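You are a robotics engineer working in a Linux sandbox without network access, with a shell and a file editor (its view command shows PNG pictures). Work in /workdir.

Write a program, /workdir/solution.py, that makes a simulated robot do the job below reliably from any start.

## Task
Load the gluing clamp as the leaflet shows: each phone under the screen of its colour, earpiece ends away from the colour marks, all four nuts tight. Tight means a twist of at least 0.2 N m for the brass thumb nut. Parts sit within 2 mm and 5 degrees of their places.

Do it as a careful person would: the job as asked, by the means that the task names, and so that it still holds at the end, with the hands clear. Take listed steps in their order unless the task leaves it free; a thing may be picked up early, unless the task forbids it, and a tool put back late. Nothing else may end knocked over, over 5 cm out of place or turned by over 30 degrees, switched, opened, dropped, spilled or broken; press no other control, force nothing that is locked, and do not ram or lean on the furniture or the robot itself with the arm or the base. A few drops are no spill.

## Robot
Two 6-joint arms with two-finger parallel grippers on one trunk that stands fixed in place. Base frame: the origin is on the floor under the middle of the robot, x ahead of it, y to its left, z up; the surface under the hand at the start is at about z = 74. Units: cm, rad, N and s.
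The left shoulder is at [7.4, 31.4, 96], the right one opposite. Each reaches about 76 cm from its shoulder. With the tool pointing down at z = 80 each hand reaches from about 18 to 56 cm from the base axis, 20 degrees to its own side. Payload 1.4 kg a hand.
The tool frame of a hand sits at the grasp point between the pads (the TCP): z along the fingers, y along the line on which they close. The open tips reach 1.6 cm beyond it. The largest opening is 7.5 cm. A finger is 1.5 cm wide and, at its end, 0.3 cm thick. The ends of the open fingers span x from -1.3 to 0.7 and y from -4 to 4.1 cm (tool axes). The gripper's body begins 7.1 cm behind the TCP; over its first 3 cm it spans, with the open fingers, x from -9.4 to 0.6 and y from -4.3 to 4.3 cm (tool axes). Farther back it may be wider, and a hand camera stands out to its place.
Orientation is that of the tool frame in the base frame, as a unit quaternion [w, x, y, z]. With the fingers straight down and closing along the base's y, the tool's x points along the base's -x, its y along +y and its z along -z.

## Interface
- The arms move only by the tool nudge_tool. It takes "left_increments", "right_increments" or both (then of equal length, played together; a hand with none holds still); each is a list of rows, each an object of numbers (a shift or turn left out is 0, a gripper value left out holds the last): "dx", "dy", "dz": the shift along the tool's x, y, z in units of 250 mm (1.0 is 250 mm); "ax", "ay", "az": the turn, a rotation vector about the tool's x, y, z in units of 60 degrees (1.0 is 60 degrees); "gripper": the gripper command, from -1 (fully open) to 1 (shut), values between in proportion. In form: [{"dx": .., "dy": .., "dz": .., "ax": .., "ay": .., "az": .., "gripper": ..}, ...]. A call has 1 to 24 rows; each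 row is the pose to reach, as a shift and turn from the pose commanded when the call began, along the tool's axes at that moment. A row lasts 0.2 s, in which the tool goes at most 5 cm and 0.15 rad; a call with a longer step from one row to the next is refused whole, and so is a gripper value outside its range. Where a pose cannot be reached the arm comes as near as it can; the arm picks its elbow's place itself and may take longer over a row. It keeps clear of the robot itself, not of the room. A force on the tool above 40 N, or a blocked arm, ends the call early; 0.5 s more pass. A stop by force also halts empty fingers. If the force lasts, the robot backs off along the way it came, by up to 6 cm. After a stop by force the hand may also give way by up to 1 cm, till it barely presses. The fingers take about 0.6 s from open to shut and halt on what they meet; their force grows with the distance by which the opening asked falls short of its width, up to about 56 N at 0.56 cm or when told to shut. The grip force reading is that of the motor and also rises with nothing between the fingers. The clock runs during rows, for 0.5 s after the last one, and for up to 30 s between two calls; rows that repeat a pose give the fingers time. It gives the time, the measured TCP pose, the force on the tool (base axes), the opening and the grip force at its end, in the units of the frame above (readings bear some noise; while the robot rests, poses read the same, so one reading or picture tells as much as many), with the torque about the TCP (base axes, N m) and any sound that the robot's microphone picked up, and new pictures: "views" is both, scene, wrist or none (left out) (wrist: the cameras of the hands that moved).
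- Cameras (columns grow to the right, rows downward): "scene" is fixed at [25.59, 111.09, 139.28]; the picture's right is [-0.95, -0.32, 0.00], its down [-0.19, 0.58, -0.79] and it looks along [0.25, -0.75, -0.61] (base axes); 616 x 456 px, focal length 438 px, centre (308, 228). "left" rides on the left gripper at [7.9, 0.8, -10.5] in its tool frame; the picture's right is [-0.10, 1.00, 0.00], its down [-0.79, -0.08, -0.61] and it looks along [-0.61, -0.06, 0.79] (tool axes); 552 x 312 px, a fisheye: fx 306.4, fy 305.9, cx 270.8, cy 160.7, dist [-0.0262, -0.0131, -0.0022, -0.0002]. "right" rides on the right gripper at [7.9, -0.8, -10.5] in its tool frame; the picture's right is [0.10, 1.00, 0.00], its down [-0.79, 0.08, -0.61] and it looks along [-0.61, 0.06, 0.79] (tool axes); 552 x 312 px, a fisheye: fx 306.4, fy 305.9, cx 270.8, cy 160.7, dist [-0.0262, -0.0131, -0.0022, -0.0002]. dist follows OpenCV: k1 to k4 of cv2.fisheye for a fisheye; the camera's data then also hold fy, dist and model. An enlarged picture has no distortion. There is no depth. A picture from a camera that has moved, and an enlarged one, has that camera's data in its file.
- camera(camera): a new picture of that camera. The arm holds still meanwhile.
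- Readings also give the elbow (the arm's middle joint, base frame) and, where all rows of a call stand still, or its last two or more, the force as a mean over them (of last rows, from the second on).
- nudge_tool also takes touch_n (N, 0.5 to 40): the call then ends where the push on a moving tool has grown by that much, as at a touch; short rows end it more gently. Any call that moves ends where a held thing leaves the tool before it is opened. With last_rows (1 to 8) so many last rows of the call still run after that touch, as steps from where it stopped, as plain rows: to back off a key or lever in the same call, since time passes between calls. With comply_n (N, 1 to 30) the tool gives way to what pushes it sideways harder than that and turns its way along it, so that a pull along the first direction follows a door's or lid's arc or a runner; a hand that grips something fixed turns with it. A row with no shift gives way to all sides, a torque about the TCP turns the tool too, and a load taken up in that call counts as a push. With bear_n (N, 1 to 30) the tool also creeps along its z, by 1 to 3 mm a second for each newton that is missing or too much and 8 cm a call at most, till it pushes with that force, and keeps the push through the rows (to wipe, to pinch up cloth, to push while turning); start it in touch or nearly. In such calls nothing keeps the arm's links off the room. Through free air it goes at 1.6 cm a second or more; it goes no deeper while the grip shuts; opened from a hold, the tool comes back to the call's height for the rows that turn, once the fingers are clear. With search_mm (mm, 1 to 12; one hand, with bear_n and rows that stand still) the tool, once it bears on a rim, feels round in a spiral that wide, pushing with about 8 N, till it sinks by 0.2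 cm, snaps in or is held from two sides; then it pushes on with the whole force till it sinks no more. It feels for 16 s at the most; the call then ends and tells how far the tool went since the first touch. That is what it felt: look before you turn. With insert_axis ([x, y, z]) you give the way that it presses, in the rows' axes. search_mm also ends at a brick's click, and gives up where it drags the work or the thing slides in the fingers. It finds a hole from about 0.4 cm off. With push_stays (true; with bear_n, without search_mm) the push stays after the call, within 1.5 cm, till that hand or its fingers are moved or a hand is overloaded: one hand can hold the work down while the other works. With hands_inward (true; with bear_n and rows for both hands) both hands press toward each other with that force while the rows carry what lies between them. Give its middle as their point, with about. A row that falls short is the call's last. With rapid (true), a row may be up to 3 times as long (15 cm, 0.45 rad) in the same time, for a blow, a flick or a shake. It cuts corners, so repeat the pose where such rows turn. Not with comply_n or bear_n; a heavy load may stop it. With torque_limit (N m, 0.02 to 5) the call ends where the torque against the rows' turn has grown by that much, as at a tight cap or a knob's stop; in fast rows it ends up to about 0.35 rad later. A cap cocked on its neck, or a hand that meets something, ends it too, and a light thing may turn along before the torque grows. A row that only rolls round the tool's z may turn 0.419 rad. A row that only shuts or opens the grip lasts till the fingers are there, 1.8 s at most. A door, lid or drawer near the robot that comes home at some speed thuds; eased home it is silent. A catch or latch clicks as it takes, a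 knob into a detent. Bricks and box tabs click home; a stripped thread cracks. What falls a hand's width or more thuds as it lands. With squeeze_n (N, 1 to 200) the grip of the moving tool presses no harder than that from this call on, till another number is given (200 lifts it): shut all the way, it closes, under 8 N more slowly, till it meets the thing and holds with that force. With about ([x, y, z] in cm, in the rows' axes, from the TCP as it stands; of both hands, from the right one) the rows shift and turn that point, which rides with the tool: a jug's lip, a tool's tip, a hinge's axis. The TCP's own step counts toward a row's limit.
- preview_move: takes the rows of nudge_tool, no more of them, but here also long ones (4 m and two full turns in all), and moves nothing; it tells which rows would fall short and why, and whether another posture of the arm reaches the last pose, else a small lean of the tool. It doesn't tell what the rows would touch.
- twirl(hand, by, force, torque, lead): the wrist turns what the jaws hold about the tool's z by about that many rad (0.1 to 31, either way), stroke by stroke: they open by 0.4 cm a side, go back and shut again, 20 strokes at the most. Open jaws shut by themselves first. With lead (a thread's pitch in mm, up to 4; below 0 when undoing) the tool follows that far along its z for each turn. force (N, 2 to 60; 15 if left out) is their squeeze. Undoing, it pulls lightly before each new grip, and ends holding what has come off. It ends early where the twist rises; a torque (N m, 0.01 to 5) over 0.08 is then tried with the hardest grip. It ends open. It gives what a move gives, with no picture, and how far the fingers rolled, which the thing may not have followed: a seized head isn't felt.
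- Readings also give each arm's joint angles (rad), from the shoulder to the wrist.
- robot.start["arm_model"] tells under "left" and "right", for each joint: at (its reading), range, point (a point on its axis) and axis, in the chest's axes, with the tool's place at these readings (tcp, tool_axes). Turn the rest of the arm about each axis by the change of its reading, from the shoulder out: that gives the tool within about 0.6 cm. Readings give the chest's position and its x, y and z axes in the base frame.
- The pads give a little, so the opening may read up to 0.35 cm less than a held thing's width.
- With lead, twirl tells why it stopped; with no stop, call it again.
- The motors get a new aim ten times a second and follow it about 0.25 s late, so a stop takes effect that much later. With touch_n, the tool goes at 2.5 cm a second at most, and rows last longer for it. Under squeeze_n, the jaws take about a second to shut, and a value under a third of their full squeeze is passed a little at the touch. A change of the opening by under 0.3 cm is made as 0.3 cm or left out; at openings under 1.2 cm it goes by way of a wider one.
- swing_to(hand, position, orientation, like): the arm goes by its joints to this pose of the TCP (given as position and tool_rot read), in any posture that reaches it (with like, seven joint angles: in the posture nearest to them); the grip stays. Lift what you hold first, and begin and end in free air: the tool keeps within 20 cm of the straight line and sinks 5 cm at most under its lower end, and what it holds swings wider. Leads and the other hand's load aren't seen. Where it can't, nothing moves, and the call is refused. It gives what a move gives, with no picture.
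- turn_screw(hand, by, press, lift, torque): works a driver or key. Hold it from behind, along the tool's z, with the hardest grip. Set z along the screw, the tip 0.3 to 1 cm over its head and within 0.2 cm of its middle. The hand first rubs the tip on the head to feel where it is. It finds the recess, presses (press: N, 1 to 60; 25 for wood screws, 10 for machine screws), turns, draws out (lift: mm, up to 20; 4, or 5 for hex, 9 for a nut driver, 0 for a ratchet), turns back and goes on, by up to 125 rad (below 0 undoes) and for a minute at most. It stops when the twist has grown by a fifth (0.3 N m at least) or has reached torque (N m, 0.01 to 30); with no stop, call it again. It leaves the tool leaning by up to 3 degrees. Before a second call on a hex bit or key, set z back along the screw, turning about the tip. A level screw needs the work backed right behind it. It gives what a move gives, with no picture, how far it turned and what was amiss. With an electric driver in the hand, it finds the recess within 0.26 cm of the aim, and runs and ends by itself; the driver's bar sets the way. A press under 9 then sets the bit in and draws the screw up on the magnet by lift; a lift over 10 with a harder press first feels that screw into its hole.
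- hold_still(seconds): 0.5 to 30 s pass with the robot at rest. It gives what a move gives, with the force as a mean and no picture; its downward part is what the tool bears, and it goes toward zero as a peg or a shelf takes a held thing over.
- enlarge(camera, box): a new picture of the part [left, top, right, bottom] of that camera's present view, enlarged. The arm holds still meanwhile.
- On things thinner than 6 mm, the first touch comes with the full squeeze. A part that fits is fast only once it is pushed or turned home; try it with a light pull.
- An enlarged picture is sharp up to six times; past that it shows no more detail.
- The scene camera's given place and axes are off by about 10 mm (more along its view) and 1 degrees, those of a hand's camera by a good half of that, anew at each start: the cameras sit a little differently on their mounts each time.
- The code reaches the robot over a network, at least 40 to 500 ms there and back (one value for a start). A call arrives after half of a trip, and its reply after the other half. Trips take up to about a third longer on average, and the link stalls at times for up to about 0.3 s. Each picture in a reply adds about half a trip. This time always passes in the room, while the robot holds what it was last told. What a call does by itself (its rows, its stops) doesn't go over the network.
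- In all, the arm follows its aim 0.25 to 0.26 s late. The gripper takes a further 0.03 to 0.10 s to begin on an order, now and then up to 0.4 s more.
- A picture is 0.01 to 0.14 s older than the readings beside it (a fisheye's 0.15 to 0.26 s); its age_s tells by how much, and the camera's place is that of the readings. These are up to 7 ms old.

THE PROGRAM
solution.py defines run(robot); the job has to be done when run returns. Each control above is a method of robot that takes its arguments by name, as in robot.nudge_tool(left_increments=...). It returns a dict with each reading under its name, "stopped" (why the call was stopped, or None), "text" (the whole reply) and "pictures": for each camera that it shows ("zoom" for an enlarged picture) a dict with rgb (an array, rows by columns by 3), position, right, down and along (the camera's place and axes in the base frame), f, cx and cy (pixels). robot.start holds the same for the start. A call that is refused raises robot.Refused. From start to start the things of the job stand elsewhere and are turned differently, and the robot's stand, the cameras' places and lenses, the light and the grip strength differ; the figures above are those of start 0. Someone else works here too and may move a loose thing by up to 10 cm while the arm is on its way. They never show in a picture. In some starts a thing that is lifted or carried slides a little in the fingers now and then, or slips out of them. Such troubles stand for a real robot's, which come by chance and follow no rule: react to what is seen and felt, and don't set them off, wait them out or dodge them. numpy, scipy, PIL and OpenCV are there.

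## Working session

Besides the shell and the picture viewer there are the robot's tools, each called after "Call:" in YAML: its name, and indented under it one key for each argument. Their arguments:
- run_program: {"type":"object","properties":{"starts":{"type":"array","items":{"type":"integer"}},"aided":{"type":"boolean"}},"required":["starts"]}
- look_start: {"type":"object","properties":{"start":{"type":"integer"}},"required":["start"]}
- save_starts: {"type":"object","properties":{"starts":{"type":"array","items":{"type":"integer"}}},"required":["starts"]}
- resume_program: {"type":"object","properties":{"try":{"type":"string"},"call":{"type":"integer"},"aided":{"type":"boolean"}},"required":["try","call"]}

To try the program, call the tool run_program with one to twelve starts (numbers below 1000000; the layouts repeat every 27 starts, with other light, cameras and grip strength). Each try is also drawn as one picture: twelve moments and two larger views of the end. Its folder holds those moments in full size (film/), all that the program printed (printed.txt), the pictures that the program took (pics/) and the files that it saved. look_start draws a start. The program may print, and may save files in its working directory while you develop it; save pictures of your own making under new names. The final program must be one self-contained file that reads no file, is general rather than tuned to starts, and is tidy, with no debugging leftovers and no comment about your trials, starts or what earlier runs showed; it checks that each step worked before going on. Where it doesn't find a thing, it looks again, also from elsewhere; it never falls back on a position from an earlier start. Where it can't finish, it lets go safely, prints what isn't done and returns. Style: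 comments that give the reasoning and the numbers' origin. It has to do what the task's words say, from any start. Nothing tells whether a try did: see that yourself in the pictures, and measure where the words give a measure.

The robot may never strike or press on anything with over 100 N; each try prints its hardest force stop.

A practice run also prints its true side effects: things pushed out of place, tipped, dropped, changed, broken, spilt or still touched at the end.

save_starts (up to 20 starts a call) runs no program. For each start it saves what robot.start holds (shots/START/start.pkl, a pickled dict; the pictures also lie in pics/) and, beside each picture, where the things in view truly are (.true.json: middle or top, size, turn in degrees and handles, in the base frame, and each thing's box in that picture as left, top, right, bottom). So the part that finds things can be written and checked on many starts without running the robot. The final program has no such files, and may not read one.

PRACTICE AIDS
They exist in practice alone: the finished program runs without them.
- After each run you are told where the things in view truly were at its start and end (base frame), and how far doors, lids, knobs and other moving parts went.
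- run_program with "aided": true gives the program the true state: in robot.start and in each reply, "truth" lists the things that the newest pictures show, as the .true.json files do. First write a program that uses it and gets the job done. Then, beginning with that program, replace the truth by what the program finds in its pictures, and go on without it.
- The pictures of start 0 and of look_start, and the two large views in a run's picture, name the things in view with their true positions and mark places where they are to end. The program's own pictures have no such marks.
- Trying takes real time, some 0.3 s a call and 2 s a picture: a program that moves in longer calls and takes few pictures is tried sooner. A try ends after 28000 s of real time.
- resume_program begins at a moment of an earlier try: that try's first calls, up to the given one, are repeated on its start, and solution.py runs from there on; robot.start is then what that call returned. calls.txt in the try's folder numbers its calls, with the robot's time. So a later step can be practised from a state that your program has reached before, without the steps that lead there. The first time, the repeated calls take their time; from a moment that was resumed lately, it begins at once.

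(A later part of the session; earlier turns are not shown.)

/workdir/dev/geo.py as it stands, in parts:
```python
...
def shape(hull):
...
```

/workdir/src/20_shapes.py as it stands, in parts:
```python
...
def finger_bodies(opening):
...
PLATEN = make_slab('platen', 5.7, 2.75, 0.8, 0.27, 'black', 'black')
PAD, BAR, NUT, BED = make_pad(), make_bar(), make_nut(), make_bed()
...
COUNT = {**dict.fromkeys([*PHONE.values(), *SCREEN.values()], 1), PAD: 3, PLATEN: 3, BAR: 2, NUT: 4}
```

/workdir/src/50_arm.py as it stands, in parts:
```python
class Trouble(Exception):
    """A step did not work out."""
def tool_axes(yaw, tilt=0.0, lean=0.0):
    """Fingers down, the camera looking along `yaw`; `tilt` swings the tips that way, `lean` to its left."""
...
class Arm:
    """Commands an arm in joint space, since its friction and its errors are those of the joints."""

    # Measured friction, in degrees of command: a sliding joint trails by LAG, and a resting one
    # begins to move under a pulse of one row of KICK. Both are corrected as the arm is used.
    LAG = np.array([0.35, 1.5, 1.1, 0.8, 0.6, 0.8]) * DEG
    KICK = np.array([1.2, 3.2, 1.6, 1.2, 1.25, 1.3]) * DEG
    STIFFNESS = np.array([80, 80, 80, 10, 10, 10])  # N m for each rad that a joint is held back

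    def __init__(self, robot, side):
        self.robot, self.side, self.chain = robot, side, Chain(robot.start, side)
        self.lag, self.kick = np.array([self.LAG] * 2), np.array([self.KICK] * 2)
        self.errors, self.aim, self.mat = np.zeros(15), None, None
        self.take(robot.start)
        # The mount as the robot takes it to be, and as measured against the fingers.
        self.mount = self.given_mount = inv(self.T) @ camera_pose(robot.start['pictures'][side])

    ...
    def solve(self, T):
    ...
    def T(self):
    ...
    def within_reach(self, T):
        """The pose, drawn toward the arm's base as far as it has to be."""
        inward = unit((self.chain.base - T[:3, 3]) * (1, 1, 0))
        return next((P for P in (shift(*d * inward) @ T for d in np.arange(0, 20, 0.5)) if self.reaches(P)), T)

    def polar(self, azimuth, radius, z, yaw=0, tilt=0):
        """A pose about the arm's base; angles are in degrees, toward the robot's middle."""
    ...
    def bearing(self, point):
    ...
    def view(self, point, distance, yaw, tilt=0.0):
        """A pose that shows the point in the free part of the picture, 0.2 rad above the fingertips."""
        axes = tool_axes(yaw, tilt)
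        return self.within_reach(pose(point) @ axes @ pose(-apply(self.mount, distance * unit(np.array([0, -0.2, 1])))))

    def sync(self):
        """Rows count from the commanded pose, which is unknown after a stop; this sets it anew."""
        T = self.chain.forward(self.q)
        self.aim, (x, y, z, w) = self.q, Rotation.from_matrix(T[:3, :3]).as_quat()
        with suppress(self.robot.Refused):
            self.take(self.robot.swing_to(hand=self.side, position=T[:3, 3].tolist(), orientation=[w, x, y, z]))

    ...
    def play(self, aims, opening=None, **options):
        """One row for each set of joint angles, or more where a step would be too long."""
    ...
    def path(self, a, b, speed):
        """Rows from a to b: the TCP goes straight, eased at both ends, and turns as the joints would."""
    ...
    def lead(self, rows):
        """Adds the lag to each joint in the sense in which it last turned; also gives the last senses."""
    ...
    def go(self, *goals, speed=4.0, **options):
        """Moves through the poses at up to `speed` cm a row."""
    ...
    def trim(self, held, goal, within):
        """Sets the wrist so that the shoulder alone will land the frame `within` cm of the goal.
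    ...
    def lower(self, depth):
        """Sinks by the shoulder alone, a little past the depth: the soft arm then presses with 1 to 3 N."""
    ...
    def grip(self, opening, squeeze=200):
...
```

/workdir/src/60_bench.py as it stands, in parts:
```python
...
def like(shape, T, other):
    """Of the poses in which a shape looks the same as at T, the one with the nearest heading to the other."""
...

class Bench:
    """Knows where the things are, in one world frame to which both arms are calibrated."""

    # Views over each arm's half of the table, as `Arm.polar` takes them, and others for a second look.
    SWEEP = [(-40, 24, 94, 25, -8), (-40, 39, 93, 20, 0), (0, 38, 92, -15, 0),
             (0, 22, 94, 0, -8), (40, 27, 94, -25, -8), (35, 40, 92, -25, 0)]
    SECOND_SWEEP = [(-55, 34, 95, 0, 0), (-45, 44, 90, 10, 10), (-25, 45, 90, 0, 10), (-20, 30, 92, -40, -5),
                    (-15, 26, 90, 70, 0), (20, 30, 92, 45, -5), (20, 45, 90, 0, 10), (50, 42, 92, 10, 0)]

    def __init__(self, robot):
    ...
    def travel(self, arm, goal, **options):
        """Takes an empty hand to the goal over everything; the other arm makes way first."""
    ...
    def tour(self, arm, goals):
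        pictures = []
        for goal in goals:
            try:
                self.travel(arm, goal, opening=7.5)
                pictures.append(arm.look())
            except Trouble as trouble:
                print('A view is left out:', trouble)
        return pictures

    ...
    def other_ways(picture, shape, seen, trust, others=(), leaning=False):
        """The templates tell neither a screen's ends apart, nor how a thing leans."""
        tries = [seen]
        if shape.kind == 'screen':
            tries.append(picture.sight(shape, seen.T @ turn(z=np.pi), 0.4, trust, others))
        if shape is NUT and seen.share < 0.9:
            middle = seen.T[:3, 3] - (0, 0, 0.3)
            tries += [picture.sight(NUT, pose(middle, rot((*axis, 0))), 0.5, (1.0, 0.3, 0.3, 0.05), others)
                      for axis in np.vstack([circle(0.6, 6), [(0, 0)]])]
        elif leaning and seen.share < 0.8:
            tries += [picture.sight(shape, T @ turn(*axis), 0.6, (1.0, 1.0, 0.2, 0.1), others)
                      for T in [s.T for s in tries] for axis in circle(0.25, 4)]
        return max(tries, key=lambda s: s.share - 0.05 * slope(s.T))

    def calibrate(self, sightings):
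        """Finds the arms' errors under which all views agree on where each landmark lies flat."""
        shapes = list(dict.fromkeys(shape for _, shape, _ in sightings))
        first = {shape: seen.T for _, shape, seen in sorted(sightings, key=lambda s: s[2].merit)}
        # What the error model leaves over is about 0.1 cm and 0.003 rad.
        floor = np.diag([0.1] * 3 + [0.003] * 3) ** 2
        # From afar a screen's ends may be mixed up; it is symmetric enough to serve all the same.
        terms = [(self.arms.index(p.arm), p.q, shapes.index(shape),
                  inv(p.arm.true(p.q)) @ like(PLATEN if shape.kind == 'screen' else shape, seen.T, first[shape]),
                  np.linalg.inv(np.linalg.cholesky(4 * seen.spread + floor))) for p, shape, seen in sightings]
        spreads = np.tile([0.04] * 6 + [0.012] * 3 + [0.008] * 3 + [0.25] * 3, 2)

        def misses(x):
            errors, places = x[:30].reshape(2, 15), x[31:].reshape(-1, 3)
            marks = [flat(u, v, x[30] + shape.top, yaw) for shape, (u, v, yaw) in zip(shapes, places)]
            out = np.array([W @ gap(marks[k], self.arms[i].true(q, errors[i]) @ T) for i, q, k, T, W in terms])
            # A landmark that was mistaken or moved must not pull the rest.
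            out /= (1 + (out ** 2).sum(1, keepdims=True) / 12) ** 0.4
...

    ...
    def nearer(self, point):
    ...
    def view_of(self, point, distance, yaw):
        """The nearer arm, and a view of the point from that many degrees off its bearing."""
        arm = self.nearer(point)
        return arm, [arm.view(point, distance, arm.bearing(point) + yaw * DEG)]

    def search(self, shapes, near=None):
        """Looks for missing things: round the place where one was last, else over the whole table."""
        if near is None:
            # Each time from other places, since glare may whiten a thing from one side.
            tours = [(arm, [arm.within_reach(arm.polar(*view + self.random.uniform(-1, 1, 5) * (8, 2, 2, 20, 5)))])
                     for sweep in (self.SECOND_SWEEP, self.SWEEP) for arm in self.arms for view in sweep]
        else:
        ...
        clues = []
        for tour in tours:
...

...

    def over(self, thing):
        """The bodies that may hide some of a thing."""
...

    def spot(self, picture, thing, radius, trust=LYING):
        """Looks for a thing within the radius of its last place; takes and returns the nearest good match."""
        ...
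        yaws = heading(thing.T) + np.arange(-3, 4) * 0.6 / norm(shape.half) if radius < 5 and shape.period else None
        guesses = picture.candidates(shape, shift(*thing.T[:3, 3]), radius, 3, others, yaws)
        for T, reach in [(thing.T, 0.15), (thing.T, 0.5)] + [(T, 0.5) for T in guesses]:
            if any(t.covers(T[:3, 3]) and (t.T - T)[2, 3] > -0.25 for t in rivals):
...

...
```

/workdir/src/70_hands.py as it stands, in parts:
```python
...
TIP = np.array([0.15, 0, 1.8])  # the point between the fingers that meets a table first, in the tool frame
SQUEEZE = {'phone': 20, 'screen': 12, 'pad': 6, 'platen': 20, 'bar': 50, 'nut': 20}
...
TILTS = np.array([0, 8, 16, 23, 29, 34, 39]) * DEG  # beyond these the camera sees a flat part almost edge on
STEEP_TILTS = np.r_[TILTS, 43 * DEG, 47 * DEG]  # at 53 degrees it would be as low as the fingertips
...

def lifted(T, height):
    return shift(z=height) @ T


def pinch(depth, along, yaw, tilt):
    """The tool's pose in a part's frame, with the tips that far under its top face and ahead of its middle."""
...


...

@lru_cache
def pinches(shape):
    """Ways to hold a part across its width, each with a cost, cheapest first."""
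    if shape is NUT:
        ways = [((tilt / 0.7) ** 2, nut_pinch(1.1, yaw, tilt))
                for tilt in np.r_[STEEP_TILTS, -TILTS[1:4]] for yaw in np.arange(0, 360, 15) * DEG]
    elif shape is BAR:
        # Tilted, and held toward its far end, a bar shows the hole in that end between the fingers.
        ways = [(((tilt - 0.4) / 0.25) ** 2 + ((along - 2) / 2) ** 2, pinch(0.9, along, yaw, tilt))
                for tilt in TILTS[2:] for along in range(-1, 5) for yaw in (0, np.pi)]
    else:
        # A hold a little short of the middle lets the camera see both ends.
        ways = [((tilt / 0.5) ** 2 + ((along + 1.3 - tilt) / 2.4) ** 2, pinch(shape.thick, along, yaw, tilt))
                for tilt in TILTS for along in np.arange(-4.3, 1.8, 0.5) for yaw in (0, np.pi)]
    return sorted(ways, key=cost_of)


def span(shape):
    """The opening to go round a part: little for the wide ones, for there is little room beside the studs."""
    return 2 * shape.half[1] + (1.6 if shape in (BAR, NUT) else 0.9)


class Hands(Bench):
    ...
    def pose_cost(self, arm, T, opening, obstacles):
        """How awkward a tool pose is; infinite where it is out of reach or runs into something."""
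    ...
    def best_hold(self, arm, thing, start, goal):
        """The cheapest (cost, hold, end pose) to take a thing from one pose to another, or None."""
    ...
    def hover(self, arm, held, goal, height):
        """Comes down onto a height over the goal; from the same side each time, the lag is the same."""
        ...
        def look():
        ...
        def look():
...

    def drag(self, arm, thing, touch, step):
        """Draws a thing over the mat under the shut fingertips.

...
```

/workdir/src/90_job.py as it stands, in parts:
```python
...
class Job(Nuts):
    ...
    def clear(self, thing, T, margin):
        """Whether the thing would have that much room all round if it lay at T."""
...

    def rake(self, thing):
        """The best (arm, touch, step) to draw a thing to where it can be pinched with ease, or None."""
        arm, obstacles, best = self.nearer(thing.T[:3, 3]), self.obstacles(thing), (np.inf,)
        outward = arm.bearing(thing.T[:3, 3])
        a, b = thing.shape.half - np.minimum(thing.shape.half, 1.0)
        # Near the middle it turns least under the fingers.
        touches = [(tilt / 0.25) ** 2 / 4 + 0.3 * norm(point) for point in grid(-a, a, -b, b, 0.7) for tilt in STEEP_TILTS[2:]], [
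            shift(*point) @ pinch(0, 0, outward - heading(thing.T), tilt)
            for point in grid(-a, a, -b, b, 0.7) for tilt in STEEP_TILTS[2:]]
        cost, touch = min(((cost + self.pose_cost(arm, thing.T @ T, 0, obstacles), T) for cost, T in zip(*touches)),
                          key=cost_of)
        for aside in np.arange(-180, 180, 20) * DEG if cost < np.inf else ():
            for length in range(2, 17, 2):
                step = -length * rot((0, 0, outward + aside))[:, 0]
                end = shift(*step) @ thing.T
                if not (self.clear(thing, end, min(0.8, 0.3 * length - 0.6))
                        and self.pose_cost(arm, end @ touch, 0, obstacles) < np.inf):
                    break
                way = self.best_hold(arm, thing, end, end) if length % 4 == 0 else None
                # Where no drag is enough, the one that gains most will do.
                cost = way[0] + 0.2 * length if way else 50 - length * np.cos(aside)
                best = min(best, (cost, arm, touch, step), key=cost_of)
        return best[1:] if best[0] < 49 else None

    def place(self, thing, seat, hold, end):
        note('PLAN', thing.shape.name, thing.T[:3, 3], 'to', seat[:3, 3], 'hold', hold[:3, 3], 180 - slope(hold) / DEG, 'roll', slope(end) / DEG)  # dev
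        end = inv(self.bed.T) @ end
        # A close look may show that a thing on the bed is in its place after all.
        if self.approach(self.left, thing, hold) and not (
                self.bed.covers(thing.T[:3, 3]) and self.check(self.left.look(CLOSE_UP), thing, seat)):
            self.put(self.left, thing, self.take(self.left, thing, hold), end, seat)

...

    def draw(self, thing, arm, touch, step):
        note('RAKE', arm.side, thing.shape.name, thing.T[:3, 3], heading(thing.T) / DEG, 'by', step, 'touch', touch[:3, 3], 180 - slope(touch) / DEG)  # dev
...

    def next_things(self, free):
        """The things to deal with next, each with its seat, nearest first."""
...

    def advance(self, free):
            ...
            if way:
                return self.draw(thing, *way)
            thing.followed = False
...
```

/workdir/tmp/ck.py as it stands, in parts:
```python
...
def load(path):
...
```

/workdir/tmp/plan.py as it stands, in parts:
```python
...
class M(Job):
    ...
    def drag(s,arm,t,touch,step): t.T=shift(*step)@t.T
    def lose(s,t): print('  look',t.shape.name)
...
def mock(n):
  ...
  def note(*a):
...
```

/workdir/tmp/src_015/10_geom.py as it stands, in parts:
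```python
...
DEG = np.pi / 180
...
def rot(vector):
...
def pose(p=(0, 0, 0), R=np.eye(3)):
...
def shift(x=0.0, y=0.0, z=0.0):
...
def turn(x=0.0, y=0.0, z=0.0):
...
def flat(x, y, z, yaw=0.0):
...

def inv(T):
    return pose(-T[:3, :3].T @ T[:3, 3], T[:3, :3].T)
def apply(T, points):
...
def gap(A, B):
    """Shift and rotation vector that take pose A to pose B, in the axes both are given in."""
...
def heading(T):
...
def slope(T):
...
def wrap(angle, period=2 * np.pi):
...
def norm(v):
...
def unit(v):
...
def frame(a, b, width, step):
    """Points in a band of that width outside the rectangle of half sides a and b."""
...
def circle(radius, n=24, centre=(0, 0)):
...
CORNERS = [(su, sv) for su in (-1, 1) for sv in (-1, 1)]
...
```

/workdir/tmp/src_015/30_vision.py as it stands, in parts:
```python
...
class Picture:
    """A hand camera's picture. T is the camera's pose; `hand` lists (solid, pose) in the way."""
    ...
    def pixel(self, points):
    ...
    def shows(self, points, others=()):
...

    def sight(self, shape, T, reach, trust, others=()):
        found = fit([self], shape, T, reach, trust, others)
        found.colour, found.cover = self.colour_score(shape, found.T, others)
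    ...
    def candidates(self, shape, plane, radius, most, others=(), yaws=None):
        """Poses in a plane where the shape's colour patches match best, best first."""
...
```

```bash
cd /workdir; cat tmp/plan.py; cat dev/common.py; cat tmp/ck.py; cat tmp/s1.py | head -40
```

```text
exec(open('tmp/ck.py').read())
np.set_printoptions(precision=1,floatmode='fixed')
def ckpt(*a): pass
class R: pass
class M(Job):
    def approach(s,*a): return True
    def take(s,arm,t,hold):
        if t.shape.kind=='screen' and not any(norm((t.T-T)[:2,3])<3 for T in s.stands): s.stands.append(t.T)
    def put(s,arm,t,held,end,seat): t.seat=seat; t.T=s.bed.T@seat
    def set_down(s,arm,t,held,spot): t.T=spot
    def drag(s,arm,t,touch,step): t.T=shift(*step)@t.T
    def lose(s,t): print('  look',t.shape.name)
    def inspect(s): pass
    def search(s,*a): print('search')
    def recover(s): raise SystemExit
def truth(n):
    T={}
    for c in ['scene','left','right']:
        for t in json.load(open(f'shots/{n}/pics/000_{c}.true.json'))['things']: T[(t['name'],tuple(t['centre']))]=t
    return list(T.values())
def mock(n):
    r=R(); r.start=pickle.load(open(f'shots/{n}/start.pkl','rb')); J=M(r)
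    for t in truth(n):
        w=t['name'].split(); col=[c for c in COLOURS if c in w]
        sh=BED if 'bed' in w else PHONE[col[0]] if 'phone' in w else SCREEN[col[0]] if 'screen' in w else PAD if 'pad' in w else PLATEN if 'platen' in w else BAR if 'bar' in w else NUT if 'nut' in w else None
        if sh is None: continue
        yaw=(t['yaw']+90+90*(sh is BAR))*DEG
        th=Thing(sh,flat(*t['centre'][:2],74+sh.top,yaw))
        if sh is BED: J.bed=th
        else: J.things.append(th)
    bx,by=J.bed.T[:2,3]
    while sum(t.shape is NUT for t in J.things)<4:
        th=Thing(NUT,flat(bx-J.random.uniform(21,25),by+J.random.uniform(-20,20),75.8))
        if J.clear(th,th.T,1.5): J.things.append(th)
    return J
if __name__=='__main__':
  quiet='q' in sys.argv
  _n=note
  def note(*a):
    if not(quiet and (a[0]=='PLAN' and a[7]<30 and a[9]<3 or a[0]=='direct cost')): _n(*a,' %.0fs'%(time.time()-t0))
  for n in [a for a in sys.argv[1:] if a!='q']:
    J=mock(n); print('== start',n,J.bed.T[:2,3],[(t.shape.name,t.T[:2,3],round(heading(t.T)/DEG)) for t in J.things if t.shape is BAR],[s.name for s in J.missing(COUNT)]); t0=time.time()
    try: J.load_bed()
    except SystemExit: print('FAILED')
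import pickle,time,json,glob,sys
for f in sorted(glob.glob('/workdir/src/[1-9]*.py')): exec(compile(open(f).read(),f,'exec'))
np.set_printoptions(suppress=True,precision=3,linewidth=200)
def q2T(p,q): return pose(p,Rotation.from_quat([*q[1:],q[0]]).as_matrix())
def camT(d): return pose(d['position'],Rotation.from_matrix(np.array([d['right'],d['down'],d['along']],float).T).as_matrix())
def overlay(pic,items,scale=2,others=()):
    im=cv2.resize(pic.rgb,None,fx=scale,fy=scale,interpolation=cv2.INTER_CUBIC)
    for shape,T,*lab in items:
        e=pic.edges(shape,T,.004,others)
        if e is None: continue
        P,al,rays,g,w=e; uv=pic.pixel(apply(T,P)); q=pic.pixel(pic.T[:3,3]+rays*10)
        for a,b,ww in zip(uv,q,w):
            cv2.circle(im,tuple(int(v) for v in (a*scale-.5)*16),12,(0,255,0) if ww>0 and norm(a-b)<1.2 else (255,0,255),-1,cv2.LINE_AA,4)
        if lab: cv2.putText(im,lab[0],tuple(int(v) for v in pic.pixel(T[:3,3])*scale-[25,0]),0,.45,(255,255,0),1,cv2.LINE_AA)
    return im
def sheet(ims,cols,out='/workdir/tmp/a.png'):
    rows=[]
    for r in range(0,len(ims),cols):
        R=ims[r:r+cols]; h=max(i.shape[0] for i in R); rows.append(np.hstack([np.pad(i,((0,h-i.shape[0]),(0,0),(0,0))) for i in R]))
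    w=max(r.shape[1] for r in rows); cv2.imwrite(out,np.vstack([np.pad(r,((0,0),(0,w-r.shape[1]),(0,0))) for r in rows])[...,::-1])
exec(open('dev/common.py').read())
exec(open('dev/wrap.py').read())
def note(*a): print(*[('%.2f' % x if isinstance(x, (float, np.floating)) else x) for x in a])
def shown(*a): pass
def load(path):
    H=Job.__new__(Job); n,H.__dict__=Unpk(open(path,'rb')).load(); return H
exec(open('dev/common.py').read())
LOG=None
def note(*a): pass
def shown(*a): pass
class Fake:
    def __init__(s,run):
        s.L=pickle.load(open(glob.glob(f'runs/{run}/log.pkl')[0],'rb'))
        for e in s.L:
            for p in e[3].values(): p['rgb']=cv2.imdecode(p['png'],1)
        s.start=dict(s.L[0][2],pictures=s.L[0][3])
    def camera(s,camera): return dict(pictures=s.L[s.i][3])
    def enlarge(s,camera,box): return dict(pictures=s.L[s.i][3])
    def pic(s,arms,i):
        n,k,r,p=s.L[i]; s.i=i; A=arms[k['camera']]
        j=max(j for j in range(i) if 'left_opening' in s.L[j][2]); A.take(s.L[j][2])
        return A.look(k.get('box'))
NAMES={BED:'bed',PAD:'pad',PLATEN:'plat',BAR:'bar',NUT:'nut',**{v:'p'+k[0] for k,v in PHONE.items()},**{v:'s'+k[0] for k,v in SCREEN.items()}}
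```

```bash
cd /workdir; cat > tmp/far.py <<'E'
exec(open('tmp/plan.py').read().split("if __name__")[0])
for n in range(14):
    J=mock(n); s=''
    for t in J.things:
        A=J.nearer(t.T[:3,3]); r=norm((t.T[:3,3]-A.chain.base)[:2]); al=wrap(heading(t.T)-A.bearing(t.T[:3,3]),np.pi)/DEG
        u,v,_=apply(inv(J.bed.T),t.T[:3,3])
        if t.shape is not BAR and t.shape is not NUT and (r>50 and abs(al)>35 or r>61): s+=' %s r%.0f a%.0f (%.0f,%.0f)|'%(t.shape.kind,r,al,u,v)
    print(n,J.bed.T[:2,3],'%.1f'%(heading(J.bed.T)/DEG),s)
E
timeout 200 python3 tmp/far.py
```

```text
0 [51.7 30.0] 0.0  pad r61 a-40 (2,39)| pad r52 a-46 (-2,29)| phone r52 a-75 (-16,43)|
1 [46.7 15.0] 0.0  pad r52 a88 (2,46)|
2 [56.7 20.0] 0.0  pad r60 a83 (-2,44)|
3 [51.7 20.0] 0.0  platen r57 a-84 (8,-32)|
4 [56.7 20.0] 0.0  platen r62 a-13 (8,-31)|
5 [46.7 15.0] 0.0  pad r52 a-80 (2,44)|
6 [56.7 15.0] 0.0  pad r59 a77 (1,44)| platen r56 a85 (6,-44)|
7 [51.7 20.0] 0.0  pad r59 a-69 (4,42)|
8 [56.7 25.0] 0.0  pad r62 a-33 (2,39)|
9 [51.7 30.0] 0.0  pad r68 a-89 (7,42)| platen r51 a73 (2,-43)|
10 [51.7 25.0] 0.0  pad r63 a49 (6,40)| phone r57 a45 (-5,45)|
11 [51.7 30.0] 0.0 
12 [61.7 15.0] 0.0  pad r67 a-68 (4,45)| platen r62 a-23 (2,-21)| platen r62 a-11 (4,-29)|
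13 [56.7 25.0] 0.0  pad r65 a-88 (3,42)| phone r53 a-81 (-14,43)| platen r53 a-59 (2,-47)|
```

```bash
cd /workdir; cp -r src tmp/src_018; cat > tmp/e.py <<'E'
import sys; sys.path.insert(0,'tools'); from ed import *
sub(30, '''    def sight(self, shape, T, reach, trust, others=()):
''', '''    def right_way_round(self, shape, T, others):
        """Above 0 where a screen's slot and button are at the ends where the pose has them, below 0 if swapped."""
        a, b = shape.half
        u, v = np.meshgrid(np.linspace(0.78 * a, 0.98 * a, 20), np.linspace(-0.6 * b, 0.6 * b, 45))
        slot = np.hypot(u - 0.886 * a, (np.abs(v) - 0.24 * b).clip(0))
        ring = np.hypot(u - 0.879 * a, v) - 0.15 * b
        score = 0.0
        for end in (-1, 1):
            points = apply(T, np.stack([end * u, v, 0 * u], -1))
            if self.shows(points.reshape(-1, 3), others).all():
                colours = self.colours(self.pixel(points))
                # The edges across the screen drop out with the median along them.
                ink = norm(colours - np.median(colours, axis=0)).astype(np.float32)
                fits = [cv2.matchTemplate(ink, np.exp(-(d[2:-2, 2:-2] / 0.12) ** 2).astype(np.float32),
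                                          cv2.TM_CCOEFF_NORMED).max() for d in (slot, ring)]
                score += end * (fits[0] - fits[1])
        return score

    def sight(self, shape, T, reach, trust, others=()):
''')
E
python3 tmp/e.py; cat > tmp/ends.py <<'E'
exec(open('/workdir/dev/common.py').read())
SH={s.name:s for s in [BED,*COUNT]}
for d in sorted(glob.glob('runs/018_*/'))+sorted(glob.glob('runs/017_*/')):
    L=pickle.load(open(d+'log.pkl','rb')); S=pickle.load(open(d+'seen.pkl','rb')); out={'f':[],'z':[]}
    for s in S:
        if 'screen' not in s[1]: continue
        (k,p),=L[s[0]][3].items(); p=dict(p,rgb=cv2.imdecode(p['png'],1)); pic=Picture(p)
        pic.hand=[(b,inv(s[4])) for b in finger_bodies(s[5])]
        r=pic.right_way_round(SH[s[1]],s[2],())
        out['z' if k=='zoom' else 'f'].append((s[0],s[1][0],r))
    print(d); print(' fish',' '.join('%d%s:%.2f'%x for x in out['f'][:40])); z=np.array([x[2] for x in out['z']])
    if len(z): print(' zoom',len(z),np.percentile(z,[0,5,25,50,100]),[('%d%s:%.2f'%x) for x in out['z'] if x[2]<0.15][:10])
E
timeout 300 python3 tmp/ends.py
```

```text
runs/018_start0/
 fish 190w:1.21 226b:1.15 257g:1.15 294w:0.65 294g:0.63 294b:0.64 296w:0.66 296g:0.66 298w:0.66 298g:0.66 300b:1.28 326w:0.64 326g:0.65 328b:1.18 353w:0.66 353g:0.72 353b:0.66
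 zoom 46 [1.015 1.137 1.212 1.264 1.336] []
runs/018_start1/
 fish 175w:1.24 206b:0.54 237g:1.26 239g:1.27 263g:1.20 288w:0.64 288g:1.24 288b:0.66 290w:0.62 290g:1.25 292b:1.27 295w:0.60 295g:1.19 295b:0.67
 zoom 32 [0.365 0.697 0.927 1.15  1.366] []
runs/018_start12/
 fish 213w:-0.74 215w:-0.97 221w:-0.88 223w:-1.00 229w:-0.94 231w:1.07 233w:-0.87 235w:-0.92 241w:-0.79 243w:-0.79
 zoom 4 [1.21  1.21  1.21  1.211 1.23 ] []
runs/018_start2/
 fish 170w:0.91 203b:0.93 238g:1.28 262g:0.81 310w:0.13 310g:0.56 310b:0.61 312w:0.14 312g:0.56 314w:0.06 314g:0.61 316b:0.73 328b:0.77 357b:0.86 402g:0.87 404g:0.98
 zoom 53 [0.58  0.607 0.724 0.831 1.377] []
runs/018_start6/
 fish 202w:0.81 241b:0.25 281g:1.29 283g:1.27 285g:1.35 310g:1.17 353w:0.10 353g:0.95 353b:0.60 355g:0.67 355b:0.60 357g:0.47 357b:0.59 375w:-0.47 381w:0.67 393w:0.80
 zoom 44 [0.41  0.436 0.527 0.934 1.329] []
runs/018_start9/
 fish 182w:1.13 213b:1.12 249g:1.13 281w:0.64 281g:0.69 281b:0.63
 zoom 29 [1.111 1.244 1.271 1.3   1.377] []
runs/017_start0/
 fish 
```

```bash
cd /workdir; cat > tmp/e.py <<'E'
import sys; sys.path.insert(0,'tools'); from ed import *
# screen ends
cut(60, "        tries = [seen]\n", "        if shape is NUT and seen.share", '''        if shape.kind == 'screen' and picture.right_way_round(shape, seen.T, others) < -0.15:
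            seen = picture.sight(shape, seen.T @ turn(z=np.pi), 0.4, trust, others)
        tries = [seen]
''')
sub(60, '''            tries += [picture.sight(shape, T @ turn(*axis), 0.6, (1.0, 1.0, 0.2, 0.1), others)
                      for T in [s.T for s in tries] for axis in circle(0.25, 4)]''',
'''            tries += [picture.sight(shape, seen.T @ turn(*axis), 0.6, (1.0, 1.0, 0.2, 0.1), others)
                      for axis in circle(0.25, 4)]''')
sub(60, '''        guesses = picture.candidates(shape, shift(*thing.T[:3, 3]), radius, 3, others, yaws)
''','''        guesses = [like(shape.outline_twin, T, thing.T)
                   for T in picture.candidates(shape, shift(*thing.T[:3, 3]), radius, 3, others, yaws)]
''')
sub(60, "like(shape.outline_twin, T, thing.T)", "like(from_afar(shape), T, thing.T)")
sub(60, '''        # From afar a screen's ends may be mixed up; it is symmetric enough to serve all the same.
''', '')
sub(60, "like(PLATEN if shape.kind == 'screen' else shape, seen.T, first[shape])", "like(from_afar(shape), seen.T, first[shape])")
sub(60, '''class Bench:
''','''def from_afar(shape):
    """A shape with the symmetry that this one seems to have: a screen's ends are much alike."""
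    return PLATEN if shape.kind == 'screen' else shape


class Bench:
''')
# views
cut(50, "        axes = tool_axes(yaw, tilt)\n", "    def sync", '''        return pose(point) @ tool_axes(yaw, tilt) @ pose(-apply(self.mount, distance * unit(np.array([0, -0.2, 1]))))

''')
sub(50, "np.arange(0, 20, 0.5)", "np.arange(0, 30, 0.5)")
sub(60, "self.travel(arm, goal, opening=7.5)", "self.travel(arm, arm.within_reach(goal), opening=7.5)")
sub(60, "[arm.within_reach(arm.polar(*view + self.random.uniform(-1, 1, 5) * (8, 2, 2, 20, 5)))]", "[arm.polar(*view + self.random.uniform(-1, 1, 5) * (8, 2, 2, 20, 5))]")
cut(60, '''        arm = self.nearer(point)
        return arm, [arm.view''', "    def search", '''        arm = self.nearer(point)
        # To a far point, tilting the hand brings the camera nearer than drawing it back.
        views = [arm.view(point, distance, arm.bearing(point) + yaw * DEG, tilt) for tilt in np.arange(0, 0.6, 0.1)]
        views = [lifted(T, max(0, self.level + 10.5 - T[2, 3])) for T in views]
        return arm, [next(filter(arm.reaches, views), views[-1])]

''')
cut(70, "def lifted(T, height):", "def pinch(", "")
sub(10, "def inv(T):", '''def lifted(T, height):
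    return shift(z=height) @ T


def inv(T):''')
sub(50, "    STIFFNESS = np.array([80, 80, 80, 10, 10, 10])  # N m for each rad that a joint is held back\n", "")
# pushing
sub(70, '''def span(shape):''', '''@lru_cache
def shoves(shape):
    """Ways to push a part over the mat: the fingertips' way, and the part's pose after each cm, in its frame.

    The part slides along the force, and turns by the force's moment over the square of its friction's
    mean lever. Within 0.5 rad of a side's normal the fingers do not slip.
    """
    (a, b), ways = shape.half, []
    spots = [((a, b - 0.9), (1, 0)), ((a, 0), (1, 0)), ((a - 1.2, b), (0, 1)), ((a - 3, b), (0, 1)), ((0, b), (0, 1))]
    for point, normal in {(tuple(np.multiply(p, s)), tuple(np.multiply(n, s))) for p, n in spots for s in CORNERS}:
        point, normal = np.r_[point, 0], np.r_[normal, 0]
        for aside in (-0.5, 0, 0.5):
            force = -rot((0, 0, aside)) @ normal
            spin = np.cross(point, force) / (0.65 * norm(shape.half)) ** 2
            step = flat(*np.r_[force, spin[2]] / norm(force + np.cross(spin, point)))
            poses = [np.linalg.matrix_power(step, n) for n in range(11)]
            ways.append(([point + 1.5 * normal] + [apply(T, point + 0.6 * normal) for T in poses[1:]], poses))
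    return ways


def span(shape):''')
cut(70, "    def drag(self, arm, thing, touch, step):", None, '''    def push(self, arm, thing, way, end):
        """Pushes a thing to `end` with the shut fingertips; the way and the end are in its frame."""
        planned = thing.T
        self.travel(arm, arm.within_reach(lifted(planned @ way[0], 3.5)), opening=7.5)
        # From here the thing's height is known in this posture's own errors.
        self.spot(arm.look(), thing, 1.5)
        start = flat(*thing.T[:3, 3], heading(thing.T))
        arm.grip(0, SQUEEZE['pad'])
        self.hover(arm, inv(way[0]), start, 1.2)
        arm.trim(inv(way[0]), start, 0.2)
        arm.lower((arm.T - start @ way[0])[2, 3] - 0.15)
        note('pressing', arm.reply[arm.side + '_ft_force'], gap(start @ way[0], arm.T))  # dev
        thing.T = start @ end
        aims, _ = arm.lead([arm.solve(start @ T) for T in way[1:]])
        arm.play(np.repeat(aims + aims[-1:], 2, axis=0))
        note('dragged', arm.reply[arm.side + '_ft_force'], gap(start @ way[-1], arm.T))  # dev
        arm.go(start @ way[-2], lifted(start @ way[-2], 3), speed=1.5)
        note('predicted', gap(start, thing.T) * [1, 1, 1, 57, 57, 57])  # dev
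''')
cut(90, "    def rake(self, thing):", "    def place(", '''    def rake(self, thing):
        """The best (arm, way, end) to push a thing toward where it can be pinched with ease, or None."""
        arm, obstacles, start = self.nearer(thing.T[:3, 3]), self.obstacles(thing), flat(*thing.T[:3, 3], heading(thing.T))

        def tool(point, tilt):
            point = apply(start, point - (0, 0, thing.shape.thick - 0.2))
            return pose(point) @ tool_axes(arm.bearing(point), tilt) @ shift(*-TIP)

        def awkwardness(T):
            # Where there is no hold yet, the nearer the wrist of a tilted one comes, the better.
            wrists = [apply(T @ pinch(0, -3, yaw, TILTS[-1]), -arm.chain.hand) for yaw in (0, np.pi)]
            beyond = norm((wrists - arm.chain.base)[:, :2]).min() - 53
            hold = self.best_hold(arm, thing, T, T) if beyond < 1 else None
            return min(hold[0], 12) if hold else 14 + max(beyond, 0)
        best = awkwardness(start), None
        for points, poses in shoves(thing.shape):
            for tilt in STEEP_TILTS[2:]:
                way = [tool(point, tilt) for point in points]
                costs = [self.pose_cost(arm, T, 0, obstacles) for T in way]
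                if max(costs[:4]) < 1.5:
                    break
            for n in range(1, len(way)):
                end = start @ poses[n]
                if max(costs[:n + 1]) == np.inf or not self.clear(thing, end, min(0.8, 0.3 * n - 0.6)):
                    break
                if n % 2 == 0:
                    cost = awkwardness(end) + 0.1 * n + 0.2 * max(costs[:n + 1])
                    best = min(best, (cost, (arm, [inv(start) @ T for T in way[:n + 1]], poses[n])), key=cost_of)
        return best[1]

''')
cut(90, "    def draw(self, thing, arm, touch, step):", "    def next_things", '''    def shove(self, thing, arm, way, end):
        note('RAKE', arm.side, thing.shape.name, thing.T[:3, 3], heading(thing.T) / DEG, 'by', gap(thing.T, thing.T @ end) * [1, 1, 1, 57, 57, 57], 'from', apply(way[0], TIP), len(way) - 1, 180 - slope(way[0]) / DEG)  # dev
        planned = thing.T
        self.look_at(thing)
        if norm(gap(planned, thing.T) * (1, 1, 0, 0, 0, 6)) < 1.2:
            self.push(arm, thing, way, end)
            self.look_at(thing)

''')
sub(90, "return self.draw(thing, *way)", "return self.shove(thing, *way)")
sub(60, '''    def over(self, thing):''', '''    def look_at(self, thing):
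        """Refreshes a thing's place; it may have been moved by up to 10 cm."""
        if not any(self.spot(picture, thing, 13) for picture in self.tour(*self.view_of(thing.T[:3, 3], 21, 0))):
            self.lose(thing)
            raise Trouble(f'the {thing.shape.name} was not where it had been seen')

    def over(self, thing):''')
E
python3 tmp/e.py; sed -i 's/    def drag(s,arm,t,touch,step): t.T=shift(\*step)@t.T/    def push(s,arm,t,way,end): t.T=t.T@end\n    def look_at(s,t): pass/' tmp/plan.py; (timeout 500 python3 tmp/plan.py q 9 12 2 > tmp/o1 2>&1 &  timeout 500 python3 tmp/plan.py q 13 6 1 3 > tmp/o2 2>&1; wait); grep -E "==|RAKE|FAIL|Err|pad|rror|TROUBLE" tmp/o1 tmp/o2 | cut -c8-200
```

```text
== start 9 [51.7 30.0] [('bar', array([39.5, 30.0]), 90), ('bar', array([34.9, 30.0]), 90)] []
  look pad
RAKE left pad [58.7 72.4 75.2] 130.00 by [ 2.6 -3.1  0.0  0.0  0.0 63.2] from [ 7.1  1.7 -0.6] 10 43.00  1s
PLAN pad [61.3 69.3 75.2] to [ 0.0 -8.4  1.7] hold [ 4.8 -0.0  0.7] 39.00 roll 0.00  3s
== start 12 [61.7 15.0] [('bar', array([49.5, 15.0]), 90), ('bar', array([44.9, 15.0]), 90)] []
  look pad
RAKE left pad [65.8 59.9 75.2] -41.00 by [ 2.2 -2.4  0.0  0.0  0.0 50.6] from [-7.1 -1.7 -0.6] 8 34.00  2s
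PLAN pad [68.0 57.5 75.2] to [ 0.0 -8.4  1.7] hold [-4.8  0.0  0.7] 39.00 roll 0.00  2s
== start 2 [56.7 20.0] [('bar', array([44.5, 20.0]), 90), ('bar', array([39.9, 20.0]), 90)] []
  look pad
RAKE left pad [55.1 64.1 75.2] 118.00 by [-7.1 -3.8  0.0  0.0  0.0  0.0] from [ 0.0 -4.1 -0.6] 8 39.00  2s
== start 13 [56.7 25.0] [('bar', array([44.5, 25.0]), 90), ('bar', array([39.9, 25.0]), 90)] []
  look pad
RAKE left pad [59.3 67.2 75.2] 127.00 by [ -2.4   3.2   0.0   0.0   0.0 -63.2] from [-7.1  1.7 -0.6] 10 39.00  1s
PLAN pad [56.9 70.4 75.2] to [ 0.0 -8.4  1.7] hold [-3.8  0.0  0.7] 39.00 roll 0.00  2s
== start 6 [56.7 15.0] [('bar', array([44.5, 15.0]), 90), ('bar', array([39.9, 15.0]), 90)] []
  look pad
RAKE left pad [57.5 58.8 75.2] -74.00 by [-7.7 -2.2  0.0  0.0  0.0  0.0] from [ 0.0  4.1 -0.6] 8 34.00  4s
RAKE right platen [ 62.3 -29.4  75.2] 86.00 by [-6.0  0.4  0.0  0.0  0.0  0.0] from [-0.0 -4.2 -0.6] 6 29.00  7s
== start 1 [46.7 15.0] [('bar', array([34.5, 15.0]), 90), ('bar', array([29.9, 15.0]), 90)] []
== start 3 [51.7 20.0] [('bar', array([39.5, 20.0]), 90), ('bar', array([34.9, 20.0]), 90)] []
RAKE right platen [ 60.0 -12.2  75.2] -66.00 by [-5.5 -2.4  0.0  0.0  0.0  0.0] from [-0.0  4.3 -0.6] 6 29.00  3s
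```

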